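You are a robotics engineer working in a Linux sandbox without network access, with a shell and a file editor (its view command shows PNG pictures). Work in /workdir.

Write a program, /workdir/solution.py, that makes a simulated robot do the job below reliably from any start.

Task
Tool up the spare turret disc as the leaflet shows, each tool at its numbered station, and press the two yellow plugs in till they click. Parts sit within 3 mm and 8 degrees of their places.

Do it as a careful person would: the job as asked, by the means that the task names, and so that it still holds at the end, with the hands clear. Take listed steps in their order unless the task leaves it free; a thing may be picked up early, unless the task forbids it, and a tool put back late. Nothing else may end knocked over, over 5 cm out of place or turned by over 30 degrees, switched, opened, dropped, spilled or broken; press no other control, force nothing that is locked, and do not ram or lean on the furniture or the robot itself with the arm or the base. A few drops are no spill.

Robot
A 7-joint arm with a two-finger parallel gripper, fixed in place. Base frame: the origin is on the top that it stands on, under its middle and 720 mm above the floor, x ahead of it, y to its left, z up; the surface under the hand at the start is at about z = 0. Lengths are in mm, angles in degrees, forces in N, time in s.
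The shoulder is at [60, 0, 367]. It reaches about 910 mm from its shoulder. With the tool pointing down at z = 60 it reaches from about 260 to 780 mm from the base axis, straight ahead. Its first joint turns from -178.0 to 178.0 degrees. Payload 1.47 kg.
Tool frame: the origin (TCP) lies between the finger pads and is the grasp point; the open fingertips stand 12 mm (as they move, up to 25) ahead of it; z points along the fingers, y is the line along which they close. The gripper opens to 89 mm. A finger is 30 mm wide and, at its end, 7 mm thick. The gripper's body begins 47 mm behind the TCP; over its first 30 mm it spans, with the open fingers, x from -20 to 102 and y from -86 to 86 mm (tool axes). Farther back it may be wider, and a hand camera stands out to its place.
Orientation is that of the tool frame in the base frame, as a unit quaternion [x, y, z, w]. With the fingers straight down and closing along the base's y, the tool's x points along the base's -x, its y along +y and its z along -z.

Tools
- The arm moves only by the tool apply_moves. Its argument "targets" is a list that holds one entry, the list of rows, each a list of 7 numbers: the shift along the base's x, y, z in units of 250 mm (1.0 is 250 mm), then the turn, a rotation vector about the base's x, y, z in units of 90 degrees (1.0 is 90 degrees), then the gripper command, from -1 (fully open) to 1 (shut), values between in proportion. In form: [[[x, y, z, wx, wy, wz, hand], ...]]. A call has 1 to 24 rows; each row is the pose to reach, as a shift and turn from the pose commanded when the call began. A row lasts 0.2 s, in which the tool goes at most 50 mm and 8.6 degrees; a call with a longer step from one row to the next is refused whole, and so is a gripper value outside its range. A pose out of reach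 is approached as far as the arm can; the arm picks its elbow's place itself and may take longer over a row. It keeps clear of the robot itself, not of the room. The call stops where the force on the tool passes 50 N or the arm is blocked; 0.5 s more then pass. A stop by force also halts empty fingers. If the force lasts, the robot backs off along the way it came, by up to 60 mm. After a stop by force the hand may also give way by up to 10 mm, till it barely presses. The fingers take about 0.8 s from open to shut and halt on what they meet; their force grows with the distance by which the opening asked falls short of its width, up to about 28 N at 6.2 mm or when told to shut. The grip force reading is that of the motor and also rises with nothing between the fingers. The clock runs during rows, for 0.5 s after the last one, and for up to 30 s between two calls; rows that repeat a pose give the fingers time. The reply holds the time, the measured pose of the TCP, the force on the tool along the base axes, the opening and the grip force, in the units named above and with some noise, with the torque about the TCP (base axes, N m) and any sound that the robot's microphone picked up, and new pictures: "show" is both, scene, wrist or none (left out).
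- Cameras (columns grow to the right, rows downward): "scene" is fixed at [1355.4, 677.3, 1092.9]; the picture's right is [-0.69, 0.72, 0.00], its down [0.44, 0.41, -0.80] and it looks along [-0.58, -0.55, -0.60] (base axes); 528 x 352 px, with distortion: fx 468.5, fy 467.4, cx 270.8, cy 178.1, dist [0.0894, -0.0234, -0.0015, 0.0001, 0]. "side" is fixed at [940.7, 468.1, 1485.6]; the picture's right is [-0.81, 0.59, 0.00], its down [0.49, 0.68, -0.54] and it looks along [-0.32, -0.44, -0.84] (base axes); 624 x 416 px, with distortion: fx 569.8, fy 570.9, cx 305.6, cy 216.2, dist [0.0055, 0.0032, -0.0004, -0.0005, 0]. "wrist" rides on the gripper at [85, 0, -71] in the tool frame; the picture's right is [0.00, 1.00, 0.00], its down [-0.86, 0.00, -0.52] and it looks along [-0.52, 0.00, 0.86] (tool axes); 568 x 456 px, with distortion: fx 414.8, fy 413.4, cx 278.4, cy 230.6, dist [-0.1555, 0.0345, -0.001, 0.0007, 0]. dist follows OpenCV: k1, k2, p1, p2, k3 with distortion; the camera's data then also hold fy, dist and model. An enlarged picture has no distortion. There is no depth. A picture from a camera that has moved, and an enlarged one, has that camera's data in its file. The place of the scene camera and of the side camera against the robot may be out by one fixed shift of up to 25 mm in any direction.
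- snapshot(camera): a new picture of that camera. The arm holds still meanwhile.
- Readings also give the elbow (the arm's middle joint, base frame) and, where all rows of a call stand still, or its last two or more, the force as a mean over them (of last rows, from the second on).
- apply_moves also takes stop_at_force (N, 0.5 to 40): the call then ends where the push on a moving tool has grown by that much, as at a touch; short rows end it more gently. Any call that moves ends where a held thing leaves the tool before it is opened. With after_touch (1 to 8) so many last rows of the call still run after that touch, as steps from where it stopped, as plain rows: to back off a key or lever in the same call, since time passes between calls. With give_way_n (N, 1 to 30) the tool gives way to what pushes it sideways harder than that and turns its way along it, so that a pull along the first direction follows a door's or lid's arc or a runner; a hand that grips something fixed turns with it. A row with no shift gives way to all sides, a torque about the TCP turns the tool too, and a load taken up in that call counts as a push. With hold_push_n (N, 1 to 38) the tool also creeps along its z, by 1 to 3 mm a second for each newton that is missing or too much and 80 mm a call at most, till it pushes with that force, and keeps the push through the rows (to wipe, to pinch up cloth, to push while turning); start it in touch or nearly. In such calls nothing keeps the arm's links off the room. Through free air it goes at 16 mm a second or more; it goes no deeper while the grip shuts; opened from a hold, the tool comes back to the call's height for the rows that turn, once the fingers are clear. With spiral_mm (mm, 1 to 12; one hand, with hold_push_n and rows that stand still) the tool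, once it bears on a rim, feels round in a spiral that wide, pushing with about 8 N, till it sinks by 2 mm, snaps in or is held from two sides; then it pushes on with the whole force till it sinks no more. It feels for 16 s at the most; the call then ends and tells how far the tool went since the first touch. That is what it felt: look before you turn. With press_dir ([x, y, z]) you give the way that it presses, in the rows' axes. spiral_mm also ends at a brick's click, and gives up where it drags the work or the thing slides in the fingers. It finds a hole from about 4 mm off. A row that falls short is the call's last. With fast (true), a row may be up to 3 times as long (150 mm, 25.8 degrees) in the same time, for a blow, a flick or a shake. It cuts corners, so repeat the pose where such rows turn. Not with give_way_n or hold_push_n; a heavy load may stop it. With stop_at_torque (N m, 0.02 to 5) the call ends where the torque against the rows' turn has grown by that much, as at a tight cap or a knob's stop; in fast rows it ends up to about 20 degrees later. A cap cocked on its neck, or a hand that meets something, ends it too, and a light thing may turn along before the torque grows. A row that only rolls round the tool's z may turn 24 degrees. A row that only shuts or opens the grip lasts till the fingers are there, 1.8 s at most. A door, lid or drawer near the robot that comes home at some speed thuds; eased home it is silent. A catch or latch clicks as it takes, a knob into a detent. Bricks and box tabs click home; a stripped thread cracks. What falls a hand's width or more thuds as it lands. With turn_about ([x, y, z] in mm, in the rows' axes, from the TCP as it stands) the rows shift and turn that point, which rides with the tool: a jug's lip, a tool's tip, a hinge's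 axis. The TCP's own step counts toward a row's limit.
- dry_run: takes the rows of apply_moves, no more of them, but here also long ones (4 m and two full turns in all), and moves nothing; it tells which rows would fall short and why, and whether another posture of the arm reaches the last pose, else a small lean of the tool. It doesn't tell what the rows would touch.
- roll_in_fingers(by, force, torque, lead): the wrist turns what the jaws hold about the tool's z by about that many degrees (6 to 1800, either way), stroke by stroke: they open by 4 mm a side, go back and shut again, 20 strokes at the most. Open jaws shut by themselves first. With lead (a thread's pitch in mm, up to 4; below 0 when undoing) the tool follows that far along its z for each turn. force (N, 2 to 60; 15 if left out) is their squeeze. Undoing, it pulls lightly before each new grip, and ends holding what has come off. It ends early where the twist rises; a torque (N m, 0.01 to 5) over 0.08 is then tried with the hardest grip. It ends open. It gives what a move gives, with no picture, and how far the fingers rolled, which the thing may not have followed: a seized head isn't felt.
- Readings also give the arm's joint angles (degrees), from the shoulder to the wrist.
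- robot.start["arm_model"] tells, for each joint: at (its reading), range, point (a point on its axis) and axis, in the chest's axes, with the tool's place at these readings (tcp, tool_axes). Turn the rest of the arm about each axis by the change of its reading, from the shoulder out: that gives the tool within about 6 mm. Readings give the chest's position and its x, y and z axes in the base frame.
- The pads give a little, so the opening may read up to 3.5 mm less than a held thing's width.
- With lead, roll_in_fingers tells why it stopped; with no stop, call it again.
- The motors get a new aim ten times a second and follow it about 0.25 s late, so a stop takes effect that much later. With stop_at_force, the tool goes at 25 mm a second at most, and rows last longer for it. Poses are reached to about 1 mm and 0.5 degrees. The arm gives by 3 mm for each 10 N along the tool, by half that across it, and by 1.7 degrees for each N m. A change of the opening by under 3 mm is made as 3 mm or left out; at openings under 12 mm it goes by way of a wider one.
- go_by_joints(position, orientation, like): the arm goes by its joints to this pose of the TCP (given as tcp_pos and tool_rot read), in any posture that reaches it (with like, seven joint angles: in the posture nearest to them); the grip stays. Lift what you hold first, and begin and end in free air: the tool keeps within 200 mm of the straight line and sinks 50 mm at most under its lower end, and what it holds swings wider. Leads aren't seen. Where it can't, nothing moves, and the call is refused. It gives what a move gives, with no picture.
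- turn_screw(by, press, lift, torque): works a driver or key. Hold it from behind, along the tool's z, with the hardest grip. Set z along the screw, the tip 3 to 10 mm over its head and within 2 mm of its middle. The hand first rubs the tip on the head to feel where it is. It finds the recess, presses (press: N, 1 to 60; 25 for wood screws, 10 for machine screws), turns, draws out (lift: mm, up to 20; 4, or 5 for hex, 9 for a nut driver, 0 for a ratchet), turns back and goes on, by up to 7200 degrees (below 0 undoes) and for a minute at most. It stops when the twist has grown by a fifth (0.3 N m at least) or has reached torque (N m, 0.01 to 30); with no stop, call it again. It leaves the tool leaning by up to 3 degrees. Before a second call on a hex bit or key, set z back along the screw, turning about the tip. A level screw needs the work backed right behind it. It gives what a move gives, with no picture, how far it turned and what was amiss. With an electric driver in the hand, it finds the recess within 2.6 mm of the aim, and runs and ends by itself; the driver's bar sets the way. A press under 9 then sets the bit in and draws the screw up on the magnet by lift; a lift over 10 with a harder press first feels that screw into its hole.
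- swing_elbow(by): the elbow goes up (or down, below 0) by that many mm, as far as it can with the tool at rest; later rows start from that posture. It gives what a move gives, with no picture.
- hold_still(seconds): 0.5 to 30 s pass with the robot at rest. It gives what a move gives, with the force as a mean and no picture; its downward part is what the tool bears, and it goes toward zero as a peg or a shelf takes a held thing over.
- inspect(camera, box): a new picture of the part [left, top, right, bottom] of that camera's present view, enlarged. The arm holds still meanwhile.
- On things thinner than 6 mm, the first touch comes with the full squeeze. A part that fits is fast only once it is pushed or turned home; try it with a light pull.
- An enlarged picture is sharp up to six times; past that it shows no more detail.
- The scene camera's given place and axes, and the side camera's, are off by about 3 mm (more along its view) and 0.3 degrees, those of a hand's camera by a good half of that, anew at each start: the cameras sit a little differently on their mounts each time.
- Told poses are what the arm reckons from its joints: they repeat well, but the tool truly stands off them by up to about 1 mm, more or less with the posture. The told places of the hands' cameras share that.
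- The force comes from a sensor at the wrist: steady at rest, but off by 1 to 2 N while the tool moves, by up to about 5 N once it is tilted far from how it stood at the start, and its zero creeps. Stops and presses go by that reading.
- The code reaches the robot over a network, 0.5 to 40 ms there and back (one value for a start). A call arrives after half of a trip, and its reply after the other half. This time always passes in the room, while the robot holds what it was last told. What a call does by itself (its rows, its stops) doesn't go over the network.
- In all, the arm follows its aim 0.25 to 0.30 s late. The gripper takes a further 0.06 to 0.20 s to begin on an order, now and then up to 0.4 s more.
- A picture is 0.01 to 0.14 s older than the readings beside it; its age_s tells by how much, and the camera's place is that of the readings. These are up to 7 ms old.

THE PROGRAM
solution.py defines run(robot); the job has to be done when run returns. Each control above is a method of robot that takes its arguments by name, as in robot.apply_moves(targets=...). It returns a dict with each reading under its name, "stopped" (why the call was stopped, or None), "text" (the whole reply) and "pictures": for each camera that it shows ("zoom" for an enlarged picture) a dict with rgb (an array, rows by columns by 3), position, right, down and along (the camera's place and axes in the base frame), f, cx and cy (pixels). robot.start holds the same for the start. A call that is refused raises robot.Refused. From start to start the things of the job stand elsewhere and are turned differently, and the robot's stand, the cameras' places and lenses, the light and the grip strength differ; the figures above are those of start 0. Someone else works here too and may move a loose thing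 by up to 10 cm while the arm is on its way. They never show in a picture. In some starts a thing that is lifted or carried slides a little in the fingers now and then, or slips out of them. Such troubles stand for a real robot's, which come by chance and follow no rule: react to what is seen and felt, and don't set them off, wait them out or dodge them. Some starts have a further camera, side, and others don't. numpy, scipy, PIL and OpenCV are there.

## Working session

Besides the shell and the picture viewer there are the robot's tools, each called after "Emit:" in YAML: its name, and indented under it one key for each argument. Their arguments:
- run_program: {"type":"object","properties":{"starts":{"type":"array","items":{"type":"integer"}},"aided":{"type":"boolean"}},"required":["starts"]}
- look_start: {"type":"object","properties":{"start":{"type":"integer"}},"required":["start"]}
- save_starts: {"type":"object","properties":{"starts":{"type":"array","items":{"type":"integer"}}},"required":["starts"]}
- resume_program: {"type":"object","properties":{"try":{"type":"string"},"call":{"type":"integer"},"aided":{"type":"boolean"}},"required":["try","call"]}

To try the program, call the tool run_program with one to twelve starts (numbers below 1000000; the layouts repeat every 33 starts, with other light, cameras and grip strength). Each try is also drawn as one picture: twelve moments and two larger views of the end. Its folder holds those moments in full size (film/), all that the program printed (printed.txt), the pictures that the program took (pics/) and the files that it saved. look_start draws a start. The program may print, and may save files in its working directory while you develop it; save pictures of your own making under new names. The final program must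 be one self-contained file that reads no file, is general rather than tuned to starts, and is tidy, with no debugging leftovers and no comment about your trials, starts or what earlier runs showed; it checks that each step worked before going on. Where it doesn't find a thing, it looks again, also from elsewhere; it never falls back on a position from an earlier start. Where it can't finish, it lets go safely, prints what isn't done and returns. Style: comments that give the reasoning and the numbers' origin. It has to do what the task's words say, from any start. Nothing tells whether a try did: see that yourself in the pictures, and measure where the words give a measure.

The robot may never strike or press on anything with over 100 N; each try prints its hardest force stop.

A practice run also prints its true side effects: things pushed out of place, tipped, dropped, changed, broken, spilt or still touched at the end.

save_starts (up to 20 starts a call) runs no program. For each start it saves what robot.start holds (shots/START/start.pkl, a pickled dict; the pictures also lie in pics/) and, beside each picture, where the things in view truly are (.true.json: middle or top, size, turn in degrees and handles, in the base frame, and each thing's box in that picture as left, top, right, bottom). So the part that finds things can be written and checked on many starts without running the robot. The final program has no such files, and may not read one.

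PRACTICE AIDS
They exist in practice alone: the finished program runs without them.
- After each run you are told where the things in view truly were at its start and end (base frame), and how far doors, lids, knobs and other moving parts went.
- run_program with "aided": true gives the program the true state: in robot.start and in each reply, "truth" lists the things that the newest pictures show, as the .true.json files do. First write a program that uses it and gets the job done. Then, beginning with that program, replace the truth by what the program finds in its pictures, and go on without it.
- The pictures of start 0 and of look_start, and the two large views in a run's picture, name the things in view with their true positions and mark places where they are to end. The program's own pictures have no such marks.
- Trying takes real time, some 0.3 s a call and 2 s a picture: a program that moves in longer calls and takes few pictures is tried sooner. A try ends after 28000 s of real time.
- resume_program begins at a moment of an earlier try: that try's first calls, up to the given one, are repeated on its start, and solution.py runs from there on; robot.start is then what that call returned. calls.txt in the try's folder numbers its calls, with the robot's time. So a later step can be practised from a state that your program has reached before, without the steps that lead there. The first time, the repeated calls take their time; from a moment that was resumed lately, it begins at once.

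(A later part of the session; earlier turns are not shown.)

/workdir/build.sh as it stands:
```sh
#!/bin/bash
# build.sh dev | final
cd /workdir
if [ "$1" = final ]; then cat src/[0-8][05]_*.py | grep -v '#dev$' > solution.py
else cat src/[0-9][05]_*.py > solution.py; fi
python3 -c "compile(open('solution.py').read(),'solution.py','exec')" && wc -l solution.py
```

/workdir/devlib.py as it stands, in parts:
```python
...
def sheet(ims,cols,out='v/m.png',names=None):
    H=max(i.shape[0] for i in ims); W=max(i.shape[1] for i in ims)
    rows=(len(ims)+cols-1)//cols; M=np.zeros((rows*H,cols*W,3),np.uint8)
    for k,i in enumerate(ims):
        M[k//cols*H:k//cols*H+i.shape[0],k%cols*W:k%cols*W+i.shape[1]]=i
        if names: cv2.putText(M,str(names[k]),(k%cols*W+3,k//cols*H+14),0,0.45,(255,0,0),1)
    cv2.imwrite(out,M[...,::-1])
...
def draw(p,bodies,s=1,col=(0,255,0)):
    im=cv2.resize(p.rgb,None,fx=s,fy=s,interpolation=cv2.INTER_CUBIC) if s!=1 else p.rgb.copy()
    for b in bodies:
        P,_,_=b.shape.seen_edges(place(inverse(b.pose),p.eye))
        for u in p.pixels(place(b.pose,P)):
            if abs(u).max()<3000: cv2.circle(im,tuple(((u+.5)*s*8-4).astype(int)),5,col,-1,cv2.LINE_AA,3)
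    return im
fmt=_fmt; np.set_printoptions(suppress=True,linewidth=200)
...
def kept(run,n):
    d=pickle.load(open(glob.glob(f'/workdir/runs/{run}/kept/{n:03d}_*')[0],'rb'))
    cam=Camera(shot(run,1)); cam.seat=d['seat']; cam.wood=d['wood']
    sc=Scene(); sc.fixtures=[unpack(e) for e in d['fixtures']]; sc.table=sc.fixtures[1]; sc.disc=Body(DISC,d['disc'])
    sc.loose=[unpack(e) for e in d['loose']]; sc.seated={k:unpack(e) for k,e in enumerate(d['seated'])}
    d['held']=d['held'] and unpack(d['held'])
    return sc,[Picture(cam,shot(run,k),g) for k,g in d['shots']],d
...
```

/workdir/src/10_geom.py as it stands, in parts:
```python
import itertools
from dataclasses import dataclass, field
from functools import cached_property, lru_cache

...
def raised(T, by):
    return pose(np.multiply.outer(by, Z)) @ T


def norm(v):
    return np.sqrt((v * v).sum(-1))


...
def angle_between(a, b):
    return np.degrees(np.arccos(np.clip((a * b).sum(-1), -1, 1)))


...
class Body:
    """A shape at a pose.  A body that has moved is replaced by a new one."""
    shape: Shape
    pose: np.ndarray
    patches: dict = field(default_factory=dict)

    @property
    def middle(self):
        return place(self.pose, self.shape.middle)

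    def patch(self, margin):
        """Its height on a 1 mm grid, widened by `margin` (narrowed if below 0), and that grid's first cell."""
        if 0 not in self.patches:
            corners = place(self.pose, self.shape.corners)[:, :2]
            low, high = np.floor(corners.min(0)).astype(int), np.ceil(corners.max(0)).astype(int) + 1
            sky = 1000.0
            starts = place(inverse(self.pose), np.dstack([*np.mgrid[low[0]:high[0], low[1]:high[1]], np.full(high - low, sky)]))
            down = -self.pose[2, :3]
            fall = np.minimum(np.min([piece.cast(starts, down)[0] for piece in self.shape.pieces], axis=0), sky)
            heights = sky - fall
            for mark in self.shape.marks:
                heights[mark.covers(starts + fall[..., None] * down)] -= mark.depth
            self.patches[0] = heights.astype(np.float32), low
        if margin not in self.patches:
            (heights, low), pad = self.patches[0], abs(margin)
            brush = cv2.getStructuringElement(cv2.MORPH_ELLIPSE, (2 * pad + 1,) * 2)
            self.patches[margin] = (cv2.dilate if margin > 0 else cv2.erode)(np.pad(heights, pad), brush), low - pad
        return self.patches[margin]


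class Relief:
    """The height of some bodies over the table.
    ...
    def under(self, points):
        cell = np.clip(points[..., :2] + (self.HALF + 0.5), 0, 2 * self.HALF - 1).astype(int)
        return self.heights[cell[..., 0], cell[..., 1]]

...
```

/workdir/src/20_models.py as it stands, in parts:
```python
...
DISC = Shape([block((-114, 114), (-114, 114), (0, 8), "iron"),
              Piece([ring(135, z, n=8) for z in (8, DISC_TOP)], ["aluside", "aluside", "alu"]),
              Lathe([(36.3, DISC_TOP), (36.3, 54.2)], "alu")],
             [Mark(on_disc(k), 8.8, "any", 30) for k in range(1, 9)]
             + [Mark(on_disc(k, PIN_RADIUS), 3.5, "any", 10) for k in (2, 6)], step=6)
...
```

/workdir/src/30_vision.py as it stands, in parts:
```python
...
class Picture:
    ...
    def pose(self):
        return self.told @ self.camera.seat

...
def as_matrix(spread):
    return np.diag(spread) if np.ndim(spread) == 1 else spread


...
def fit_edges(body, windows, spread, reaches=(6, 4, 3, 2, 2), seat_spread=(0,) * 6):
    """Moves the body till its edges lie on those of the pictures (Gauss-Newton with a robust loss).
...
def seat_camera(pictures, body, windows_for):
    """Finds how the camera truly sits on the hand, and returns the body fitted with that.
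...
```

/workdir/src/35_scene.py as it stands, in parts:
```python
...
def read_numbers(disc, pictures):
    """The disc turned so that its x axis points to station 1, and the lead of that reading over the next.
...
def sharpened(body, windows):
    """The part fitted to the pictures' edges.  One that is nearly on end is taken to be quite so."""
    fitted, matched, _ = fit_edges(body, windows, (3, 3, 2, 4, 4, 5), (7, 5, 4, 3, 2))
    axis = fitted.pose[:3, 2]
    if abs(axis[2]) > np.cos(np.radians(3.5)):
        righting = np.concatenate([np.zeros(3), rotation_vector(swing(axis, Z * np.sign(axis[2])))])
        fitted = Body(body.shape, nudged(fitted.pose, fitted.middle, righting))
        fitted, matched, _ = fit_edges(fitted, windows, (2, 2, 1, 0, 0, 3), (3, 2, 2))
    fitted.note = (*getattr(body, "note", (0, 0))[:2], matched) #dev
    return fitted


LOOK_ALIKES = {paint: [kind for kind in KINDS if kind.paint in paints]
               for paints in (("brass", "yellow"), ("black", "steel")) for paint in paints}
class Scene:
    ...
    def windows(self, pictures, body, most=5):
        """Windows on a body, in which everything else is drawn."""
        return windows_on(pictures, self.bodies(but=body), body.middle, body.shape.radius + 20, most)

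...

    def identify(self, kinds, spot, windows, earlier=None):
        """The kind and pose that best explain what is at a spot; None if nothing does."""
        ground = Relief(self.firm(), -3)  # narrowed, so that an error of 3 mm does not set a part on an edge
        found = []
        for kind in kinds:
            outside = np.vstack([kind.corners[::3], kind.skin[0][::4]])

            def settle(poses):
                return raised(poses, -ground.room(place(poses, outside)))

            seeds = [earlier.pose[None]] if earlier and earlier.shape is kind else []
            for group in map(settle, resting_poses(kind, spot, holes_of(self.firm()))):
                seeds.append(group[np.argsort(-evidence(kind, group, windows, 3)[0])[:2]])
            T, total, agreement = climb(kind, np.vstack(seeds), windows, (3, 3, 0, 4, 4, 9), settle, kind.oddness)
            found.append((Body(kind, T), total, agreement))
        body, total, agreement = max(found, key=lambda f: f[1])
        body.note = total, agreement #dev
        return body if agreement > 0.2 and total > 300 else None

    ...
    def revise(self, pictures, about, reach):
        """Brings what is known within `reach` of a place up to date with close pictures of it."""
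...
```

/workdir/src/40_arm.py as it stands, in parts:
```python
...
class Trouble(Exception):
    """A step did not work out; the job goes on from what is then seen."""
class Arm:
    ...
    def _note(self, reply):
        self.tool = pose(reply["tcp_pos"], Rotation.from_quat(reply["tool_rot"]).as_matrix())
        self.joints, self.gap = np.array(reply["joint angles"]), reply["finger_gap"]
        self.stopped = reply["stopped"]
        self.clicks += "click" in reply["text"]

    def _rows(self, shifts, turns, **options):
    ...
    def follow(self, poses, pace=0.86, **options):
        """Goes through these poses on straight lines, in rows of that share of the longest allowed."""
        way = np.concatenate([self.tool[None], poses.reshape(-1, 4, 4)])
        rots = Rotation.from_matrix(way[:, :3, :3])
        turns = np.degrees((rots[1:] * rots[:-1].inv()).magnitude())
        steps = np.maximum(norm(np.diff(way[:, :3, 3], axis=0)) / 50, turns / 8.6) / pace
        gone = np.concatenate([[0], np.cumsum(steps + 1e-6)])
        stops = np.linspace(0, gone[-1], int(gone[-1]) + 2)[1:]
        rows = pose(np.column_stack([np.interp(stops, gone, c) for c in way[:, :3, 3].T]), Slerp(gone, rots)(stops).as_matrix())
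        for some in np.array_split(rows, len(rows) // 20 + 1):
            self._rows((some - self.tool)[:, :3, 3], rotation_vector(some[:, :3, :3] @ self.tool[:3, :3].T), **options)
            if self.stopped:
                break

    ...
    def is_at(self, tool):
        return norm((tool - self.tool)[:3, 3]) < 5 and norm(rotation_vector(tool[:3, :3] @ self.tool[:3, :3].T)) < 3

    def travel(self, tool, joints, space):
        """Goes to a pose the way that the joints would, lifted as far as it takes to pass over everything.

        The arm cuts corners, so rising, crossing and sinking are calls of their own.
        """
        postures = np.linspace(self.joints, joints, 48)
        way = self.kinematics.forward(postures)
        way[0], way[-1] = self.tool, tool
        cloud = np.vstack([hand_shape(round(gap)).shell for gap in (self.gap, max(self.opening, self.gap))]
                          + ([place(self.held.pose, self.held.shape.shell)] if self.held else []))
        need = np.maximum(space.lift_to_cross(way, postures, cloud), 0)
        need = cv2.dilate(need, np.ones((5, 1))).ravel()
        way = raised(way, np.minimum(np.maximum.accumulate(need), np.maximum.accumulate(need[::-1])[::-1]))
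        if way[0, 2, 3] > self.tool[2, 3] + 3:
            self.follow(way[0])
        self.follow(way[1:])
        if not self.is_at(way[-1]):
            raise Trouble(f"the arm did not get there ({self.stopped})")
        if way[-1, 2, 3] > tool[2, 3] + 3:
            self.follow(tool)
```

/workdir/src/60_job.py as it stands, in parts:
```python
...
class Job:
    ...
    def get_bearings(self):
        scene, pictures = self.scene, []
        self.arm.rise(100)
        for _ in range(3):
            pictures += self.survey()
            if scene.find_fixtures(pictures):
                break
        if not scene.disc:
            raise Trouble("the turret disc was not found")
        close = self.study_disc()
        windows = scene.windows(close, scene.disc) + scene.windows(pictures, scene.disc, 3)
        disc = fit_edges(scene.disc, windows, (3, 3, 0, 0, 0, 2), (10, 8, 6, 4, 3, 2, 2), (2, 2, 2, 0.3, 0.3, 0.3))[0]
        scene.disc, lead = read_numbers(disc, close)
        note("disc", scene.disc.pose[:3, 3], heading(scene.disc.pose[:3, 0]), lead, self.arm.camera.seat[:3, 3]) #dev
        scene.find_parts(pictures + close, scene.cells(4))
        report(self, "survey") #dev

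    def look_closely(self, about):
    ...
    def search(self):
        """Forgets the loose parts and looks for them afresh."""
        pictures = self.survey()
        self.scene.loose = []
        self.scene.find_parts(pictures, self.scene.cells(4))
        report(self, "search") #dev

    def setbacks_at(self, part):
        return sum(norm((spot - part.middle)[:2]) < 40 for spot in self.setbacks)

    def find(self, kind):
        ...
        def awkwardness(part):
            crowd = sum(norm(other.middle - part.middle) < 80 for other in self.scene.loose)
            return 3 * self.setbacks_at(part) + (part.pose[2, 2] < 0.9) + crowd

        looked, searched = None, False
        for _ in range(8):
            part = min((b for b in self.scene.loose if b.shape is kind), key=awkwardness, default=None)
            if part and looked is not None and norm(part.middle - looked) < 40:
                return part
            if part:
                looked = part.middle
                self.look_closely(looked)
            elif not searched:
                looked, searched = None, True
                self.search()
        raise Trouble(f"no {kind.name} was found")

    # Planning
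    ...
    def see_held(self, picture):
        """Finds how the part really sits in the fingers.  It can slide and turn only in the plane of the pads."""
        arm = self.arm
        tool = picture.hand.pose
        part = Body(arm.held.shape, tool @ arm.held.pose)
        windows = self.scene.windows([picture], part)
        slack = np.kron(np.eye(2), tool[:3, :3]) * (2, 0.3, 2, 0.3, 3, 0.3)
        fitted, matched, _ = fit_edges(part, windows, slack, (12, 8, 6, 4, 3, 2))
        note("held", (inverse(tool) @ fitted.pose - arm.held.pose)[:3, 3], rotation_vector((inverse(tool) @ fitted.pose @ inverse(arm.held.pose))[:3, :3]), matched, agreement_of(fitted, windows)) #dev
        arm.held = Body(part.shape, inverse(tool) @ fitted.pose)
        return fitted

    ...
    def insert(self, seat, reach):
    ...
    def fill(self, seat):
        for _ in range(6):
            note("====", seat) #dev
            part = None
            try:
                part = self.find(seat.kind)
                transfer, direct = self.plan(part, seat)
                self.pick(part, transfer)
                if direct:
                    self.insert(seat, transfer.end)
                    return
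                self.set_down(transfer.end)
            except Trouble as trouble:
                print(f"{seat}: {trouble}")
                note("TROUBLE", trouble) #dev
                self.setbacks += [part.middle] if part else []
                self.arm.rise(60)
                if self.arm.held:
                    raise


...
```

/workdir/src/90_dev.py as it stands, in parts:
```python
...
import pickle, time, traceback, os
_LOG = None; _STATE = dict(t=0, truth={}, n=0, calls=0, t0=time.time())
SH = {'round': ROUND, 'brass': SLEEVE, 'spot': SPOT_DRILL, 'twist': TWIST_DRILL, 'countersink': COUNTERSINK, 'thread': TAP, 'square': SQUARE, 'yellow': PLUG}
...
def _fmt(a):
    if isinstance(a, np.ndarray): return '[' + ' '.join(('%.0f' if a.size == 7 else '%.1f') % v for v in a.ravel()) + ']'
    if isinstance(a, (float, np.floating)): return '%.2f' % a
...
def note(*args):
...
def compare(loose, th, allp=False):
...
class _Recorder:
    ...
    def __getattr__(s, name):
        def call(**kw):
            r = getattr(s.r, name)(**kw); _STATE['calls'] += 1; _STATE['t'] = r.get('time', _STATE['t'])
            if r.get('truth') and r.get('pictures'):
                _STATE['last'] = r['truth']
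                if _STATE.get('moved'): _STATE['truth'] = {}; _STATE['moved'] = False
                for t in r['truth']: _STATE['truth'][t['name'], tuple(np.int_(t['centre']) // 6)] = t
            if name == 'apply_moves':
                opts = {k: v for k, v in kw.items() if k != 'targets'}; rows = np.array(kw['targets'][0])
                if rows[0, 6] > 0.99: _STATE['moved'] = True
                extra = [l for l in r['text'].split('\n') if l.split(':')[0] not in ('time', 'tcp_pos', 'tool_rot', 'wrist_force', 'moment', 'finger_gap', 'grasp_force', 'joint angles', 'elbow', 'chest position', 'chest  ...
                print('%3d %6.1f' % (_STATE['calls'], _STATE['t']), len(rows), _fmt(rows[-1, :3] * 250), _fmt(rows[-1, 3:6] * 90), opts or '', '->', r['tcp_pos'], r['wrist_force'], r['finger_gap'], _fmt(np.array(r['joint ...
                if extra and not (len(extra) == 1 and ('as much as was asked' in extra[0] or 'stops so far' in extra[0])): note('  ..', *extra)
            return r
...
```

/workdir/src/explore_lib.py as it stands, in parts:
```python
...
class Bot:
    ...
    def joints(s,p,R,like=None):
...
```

```bash
cd /workdir && python3 - <<'EOF'
def sub(p,*pairs):
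    s=open(p).read()
    for a,b in zip(pairs[::2],pairs[1::2]):
        assert a in s,(p,a)
        s=s.replace(a,b)
    open(p,'w').write(s)
open('sub.py','w').write('''def sub(p,*pairs):
    p='/workdir/src/'+[f for f in __import__('os').listdir('/workdir/src') if f.startswith(str(p)+'_')][0]
    s=open(p).read()
    for a,b in zip(pairs[::2],pairs[1::2]):
        assert s.count(a)==1,(p,s.count(a),a)
        s=s.replace(a,b)
    open(p,'w').write(s)
''')
EOF
python3 - <<'EOF'
import sys; sys.path.insert(0,'/workdir')
from sub import sub
sub(40,'''        self.clicks += "click" in reply["text"]
''','''        self.clicks += bool(re.search("heard:.*(snap|click)", reply["text"]))
''',
'''        rows = pose(np.column_stack([np.interp(stops, gone, c) for c in way[:, :3, 3].T]), Slerp(gone, rots)(stops).as_matrix())
''','''        stops = np.append(stops, [gone[-1]] * (not options))  # a row more lets the arm catch up
        rows = pose(np.column_stack([np.interp(stops, gone, c) for c in way[:, :3, 3].T]), Slerp(gone, rots)(stops).as_matrix())
''',
'''        if way[0, 2, 3] > self.tool[2, 3] + 3:
            self.follow(way[0])
        self.follow(way[1:])
''','''        if way[0, 2, 3] > self.tool[2, 3] + 3:
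            self.follow(way[0])
        if self.held or need.max() > 10 or not self._go_by_joints(tool, joints):
            self.follow(way[1:])
''',
'''    def travel(self, tool, joints, space):''','''    def _go_by_joints(self, tool, joints):
        """Rows let the elbow drift aside; this move also brings it back."""
        try:
            self._note(self.robot.go_by_joints(position=tool[:3, 3].tolist(), like=joints.tolist(),
                                               orientation=Rotation.from_matrix(tool[:3, :3]).as_quat().tolist()))
        except self.robot.Refused:
            note("refused", joints) #dev
            return False
        self.follow(tool)
        return True

    def travel(self, tool, joints, space):''',
'''        if not self.is_at(way[-1]):
            raise Trouble(f"the arm did not get there ({self.stopped})")
        if way[-1, 2, 3] > tool[2, 3] + 3:
            self.follow(tool)
''','''        if not (self.is_at(way[-1]) or self.is_at(tool)):
            raise Trouble(f"the arm did not get there ({self.stopped})")
        if self.tool[2, 3] > tool[2, 3] + 3:
            self.follow(tool)
''')
sub(10,"import itertools\n","import itertools\nimport re\n",
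'''    pose: np.ndarray
    patches''','''    pose: np.ndarray
    agreement: float = 1.0  # how well the pictures bore it out
    patches''')
sub(35,'''        body, total, agreement = max(found, key=lambda f: f[1])
        body.note = total, agreement #dev
        return body if agreement > 0.2 and total > 300 else None''','''        body, total = max(found, key=lambda f: f[1])
        body.note = total, body.agreement #dev
        on_board = Relief(self.fixtures).under(body.middle) > 60  # print is no part
        return body if body.agreement > 0.2 and total > 300 and not on_board else None''',
"found.append((Body(kind, T), total, agreement))","found.append((Body(kind, T, agreement), total))",
'''    return fitted


LOOK''','''    fitted.agreement = body.agreement
    return fitted


LOOK''')
sub(60,'''        windows = scene.windows(close, scene.disc) + scene.windows(pictures, scene.disc, 3)
        disc = fit_edges(scene.disc, windows, (3, 3, 0, 0, 0, 2), (10, 8, 6, 4, 3, 2, 2), (2, 2, 2, 0.3, 0.3, 0.3))[0]
        scene.disc, lead = read_numbers(disc, close)
''','''        disc = seat_camera(pictures[::2] + close, scene.disc, lambda: scene.windows(close, scene.disc))
        note("disc z", disc.pose[2, 3]) #dev
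        scene.disc, lead = read_numbers(Body(DISC, raised(disc.pose, -disc.pose[2, 3])), close)
        scene.refit_fixtures(pictures + close)
''',
'''            return 3 * self.setbacks_at(part) + (part.pose[2, 2] < 0.9) + crowd

        looked, searched = None, False
        for _ in range(8):
            part = min((b for b in self.scene.loose if b.shape is kind), key=awkwardness, default=None)
            if part and looked is not None and norm(part.middle - looked) < 40:
                return part
            if part:
                looked = part.middle
                self.look_closely(looked)
            elif not searched:
                looked, searched = None, True
                self.search()
        raise Trouble(f"no {kind.name} was found")
''','''            return 3 * self.setbacks_at(part) + (part.pose[2, 2] < 0.9) + crowd + 10 * max(0.5 - part.agreement, 0)

        def candidates():
            return [body for body in self.scene.loose if body.shape is kind]

        for _ in range(6):
            if not candidates():
                break
            about = min(candidates(), key=awkwardness).middle
            self.look_closely(about)
            for part in candidates():
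                if norm(part.middle - about) < 40:
                    return part
        raise Trouble(f"no {kind.name} was found")
''',
"(2, 0.3, 2, 0.3, 3, 0.3)","(2, 0.5, 2, 0.3, 3, 0.3)",
'''                if self.arm.held:
                    raise
''','''                raise
''')
sub(35,'''    def identify(self, kinds''','''    def refit_fixtures(self, pictures):
        for k, body in list(enumerate(self.fixtures))[2:]:
            self.fixtures[k] = fit_edges(body, self.windows(pictures, body), (3, 3, 0, 0, 0, 1))[0]

    def identify(self, kinds''')
sub(90,'''            r = getattr(s.r, name)(**kw); ''','''            if _STATE['t'] > WATCHDOG: raise SystemError('watchdog')
            r = getattr(s.r, name)(**kw); ''',
"_LOG = None;","WATCHDOG = 1100; _LOG = None;",
'''            if name == 'apply_moves':''','''            if name == 'go_by_joints': print('%3d %6.1f' % (_STATE['calls'], _STATE['t']), 'joints', _fmt(np.array(kw['like'])), _fmt(np.array(r['joint angles'])), _fmt(np.array(r['tcp_pos']) - kw['position']), r['stopped'] or '', file=_STATE['moves'], flush=True)
            if name == 'apply_moves':''')
EOF
./build.sh dev
```

```text
1756 solution.py
```

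Emit:
run_program:
  starts: [0]
  aided: true

```text
start 0: the program ran to its end; ended at 91 s after 53 calls; force stops 0; side effects: none; picture: runs/013_start0/film.png
truly, at the start (base frame, mm): round tool holder middle [432.0, -191.0, 35.0], turned -13.0 degrees; brass reducing sleeve middle [294.0, -125.0, 19.0], turned 72.0 degrees; spot drill middle [7.0, -286.0, 45.0], turned 180.0 degrees; round tool holder middle [432.0, -53.0, 32.0], turned 12.0 degrees; brass reducing sleeve middle [-109.0, -479.0, 19.0], turned 75.0 degrees; twist drill middle [119.0, -286.0, 66.0], turned 180.0 degrees; round tool holder middle [754.0, -137.0, 32.0], turned 8.0 degrees; brass reducing sleeve middle [-154.0, -392.0, 19.0], turned -99.0 degrees; countersink middle [12.0, -401.0, 44.0], turned 73.0 degrees; round tool holder middle [397.0, -495.0, 32.0], turned -135.0 degrees; brass reducing sleeve middle [235.0, -453.0, 19.0], turned 148.0 degrees; thread tap middle [63.0, -286.0, 56.0], turned 180.0 degrees; square turning holder middle [676.0, -399.0, 33.0], turned -19.0 degrees; square turning holder middle [567.0, -336.0, 33.0], turned 87.0 degrees; yellow blanking plug middle [618.0, -290.0, 39.0], turned 180.0 degrees; yellow blanking plug middle [684.0, -290.0, 39.0], turned 180.0 degrees
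truly, at the end (base frame, mm): round tool holder middle [432.0, -191.0, 35.0], turned -13.0 degrees; brass reducing sleeve middle [294.0, -125.0, 19.0], turned 72.0 degrees; spot drill middle [7.0, -286.0, 45.0], turned 180.0 degrees; round tool holder middle [432.0, -53.0, 32.0], turned 12.0 degrees; brass reducing sleeve middle [-109.0, -479.0, 19.0], turned 75.0 degrees; twist drill middle [119.0, -286.0, 66.0], turned 180.0 degrees; round tool holder middle [754.0, -137.0, 32.0], turned 8.0 degrees; brass reducing sleeve middle [-154.0, -392.0, 19.0], turned -99.0 degrees; countersink middle [12.0, -401.0, 44.0], turned 73.0 degrees; round tool holder middle [397.0, -495.0, 32.0], turned -135.0 degrees; brass reducing sleeve middle [235.0, -453.0, 19.0], turned 148.0 degrees; thread tap middle [63.0, -286.0, 56.0], turned 180.0 degrees; square turning holder middle [676.0, -399.0, 33.0], turned -19.0 degrees; square turning holder middle [567.0, -336.0, 33.0], turned 87.0 degrees; yellow blanking plug middle [618.0, -290.0, 39.0], turned 180.0 degrees; yellow blanking plug middle [684.0, -290.0, 39.0], turned 180.0 degrees
plug at station 4: the hand can't get at the plug
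Traceback (most recent call last):
  File "solution.py", line 1752, in run
    try: _run(_Recorder(robot))
         ~~~~^^^^^^^^^^^^^^^^^^
  File "solution.py", line 1680, in run
    job.fill(seat)
    ~~~~~~~~^^^^^^
  File "solution.py", line 1662, in fill
    transfer, direct = self.plan(part, seat)
                       ~~~~~~~~~^^^^^^^^^^^^
  File "solution.py", line 1551, in plan
    raise Trouble(f"the hand can't get at the {kind.name}")
<run_path>.Trouble: the hand can't get at the plug
```

```bash
cd /workdir && cat runs/013_start0/log.txt | head -24| cut -c1-200; grep joints runs/013_start0/moves.txt | head -20; cat > show.py <<'EOF'
from devlib import *
# show.py run n [scale]: the kept pictures with the scene as known before that step
sc,pics,d=kept(sys.argv[1],int(sys.argv[2]))
if d['tag']=='close': sc.revise(pics,d['about'],110)
B=sc.loose+list(sc.seated.values())+([Body(d['held'].shape,pics[0].hand.pose@d['held'].pose)] if d['held'] else [])
for b in sc.loose:
    if norm(b.middle-d['about'])<120: print(b.shape.name,b.middle.round(1),angle_between(b.pose[:3,2],Z).round(),fmt(getattr(b,'note',0)))
print(compare([b for b in B if norm(b.middle-d['about'])<120],[t for t in d['truth'] if norm(t['centre']-d['about'])<120],True))
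sheet([draw(p,B,float(sys.argv[3]) if len(sys.argv)>3 else 1.5) for p in pics],2)
EOF
python3 show.py 013_start0 1
```

```text
 37   42.0 fixture alu 0.94
 37   42.0 fixture orange 0.91
 37   42.0 fixture slate 0.82
 37   42.0 fixture paper 0.94
 37   42.0 fixture paper 0.92
 46   58.5 disc z -1.39
 46   58.5 disc [299.7 -279.1 0.0] 90.15 0.34 [-1.7 -1.6 -1.8]
 46   58.5     survey EXTRA countersink [430.0 -241.2 10.6] T83 (514.38 0.38)
 46   58.5 ==== plug at station 4
 52   88.0 kept 1 close pics [16, 17]
 52   88.0     close square holder [ 676 -399   33] e[1.7 1.1 -0.1] T0/0 dy1 (3649.02 0.81 0.48)
 52   88.0     close plug [ 618 -290   39] e[0.2 0.9 1.3] T0/0 dy0 (1051.61 0.86 0.71)
 52   88.0     close plug [ 684 -290   39] e[-0.0 1.4 -1.2] T179/0 dy0 (966.75 0.83 0.49)
 52   88.0 direct inf
 52   88.0 by way of the table inf inf
 52   88.0 TROUBLE the hand can't get at the plug
 53   91.4 CRASH Traceback (most recent call last):
  File "solution.py", line 1752, in run
    try: _run(_Recorder(robot))
         ~~~~^^^^^^^^^^^^^^^^^^
  File "solution.py", line 1680, in run
    job.fill(seat)
    ~~~~~~~~^^^^^^
  File "solution.py", line 1662, in fill
  2    5.4 joints [-90 -38 0 124 -0 78 -0] [-87 -38 -2 124 -2 79 1] [-0.9 0.1 -0.2] 
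  5    8.1 joints [-45 -38 0 124 -0 78 -0] [-44 -38 -0 124 -1 78 1] [0.6 0.7 -0.4] 
  8   10.8 joints [0 -38 0 124 -0 78 -0] [-0 -38 0 124 0 78 -0] [-0.1 0.1 0.3] 
 11   13.4 joints [45 -38 0 124 -0 78 -0] [46 -38 -0 124 -0 79 0] [-0.4 0.6 -0.0] 
 14   16.0 joints [50 -5 0 112 -0 45 0] [47 -5 3 112 1 46 -0] [-0.3 0.6 -0.5] 
 17   19.1 joints [20 -5 0 112 -0 45 0] [21 -5 -1 112 -0 45 0] [-0.2 1.6 -0.1] 
 20   23.0 joints [-10 -5 0 112 -0 45 0] [-8 -5 -2 112 -0 46 0] [0.4 1.5 -0.3] 
 23   26.9 joints [-40 -5 0 112 -0 45 0] [-38 -5 -2 112 -0 46 0] [0.8 0.8 0.2] 
 26   30.8 joints [-70 -5 0 112 -0 45 0] [-69 -5 -0 112 -0 46 0] [0.7 0.9 -0.3] 
 29   33.9 joints [-100 -5 0 112 -0 45 0] [-95 -5 -4 112 -1 45 1] [1.0 -0.2 0.1] 
 32   37.8 joints [-130 -5 0 112 -0 45 0] [-127 -5 -3 112 -1 45 0] [0.7 -0.9 -0.2] 
 35   41.0 joints [-135 -38 0 124 -0 78 -0] [-131 -38 -3 125 -2 78 2] [-0.0 0.7 0.6] 
 38   49.4 joints [-50 -13 0 144 -0 49 120] [-49 -13 -0 144 -0 49 120] [0.5 0.4 0.1] 
 41   53.5 joints [-50 -13 0 144 -0 49 0] [-47 -13 -2 144 -1 49 1] [0.2 0.2 -0.5] 
 44   57.6 joints [-50 -13 0 144 -0 49 -120] [-44 -13 -5 144 -1 49 -119] [-0.1 0.0 0.2] 
 47   84.3 joints [-22 51 -0 68 -0 61 -115] [-22 51 0 68 -0 61 -114] [0.4 0.5 -0.4] 
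 50   87.0 joints [-59 72 19 52 41 78 -120] [-59 72 21 53 39 77 -119] [-0.4 -0.0 0.3] 
plug [ 618.2 -289.1   40.3] 0.0 (1051.69 0.86 0.71)
plug [ 684.  -288.6   37.8] 180.0 (966.77 0.83 0.49)
square holder [ 677.7 -397.9   32.9] 0.0 (3649.02 0.81 0.48)
['square holder [ 676 -399   33] e[1.7 1.1 -0.1] T0/0 dy1 (3649.02 0.81 0.48)', 'plug [ 618 -290   39] e[0.2 0.9 1.3] T0/0 dy0 (1051.69 0.86 0.71)', 'plug [ 684 -290   39] e[-0.0 1.4 -1.2] T179/0 dy0 (966.77 0.83 0.49)']
```

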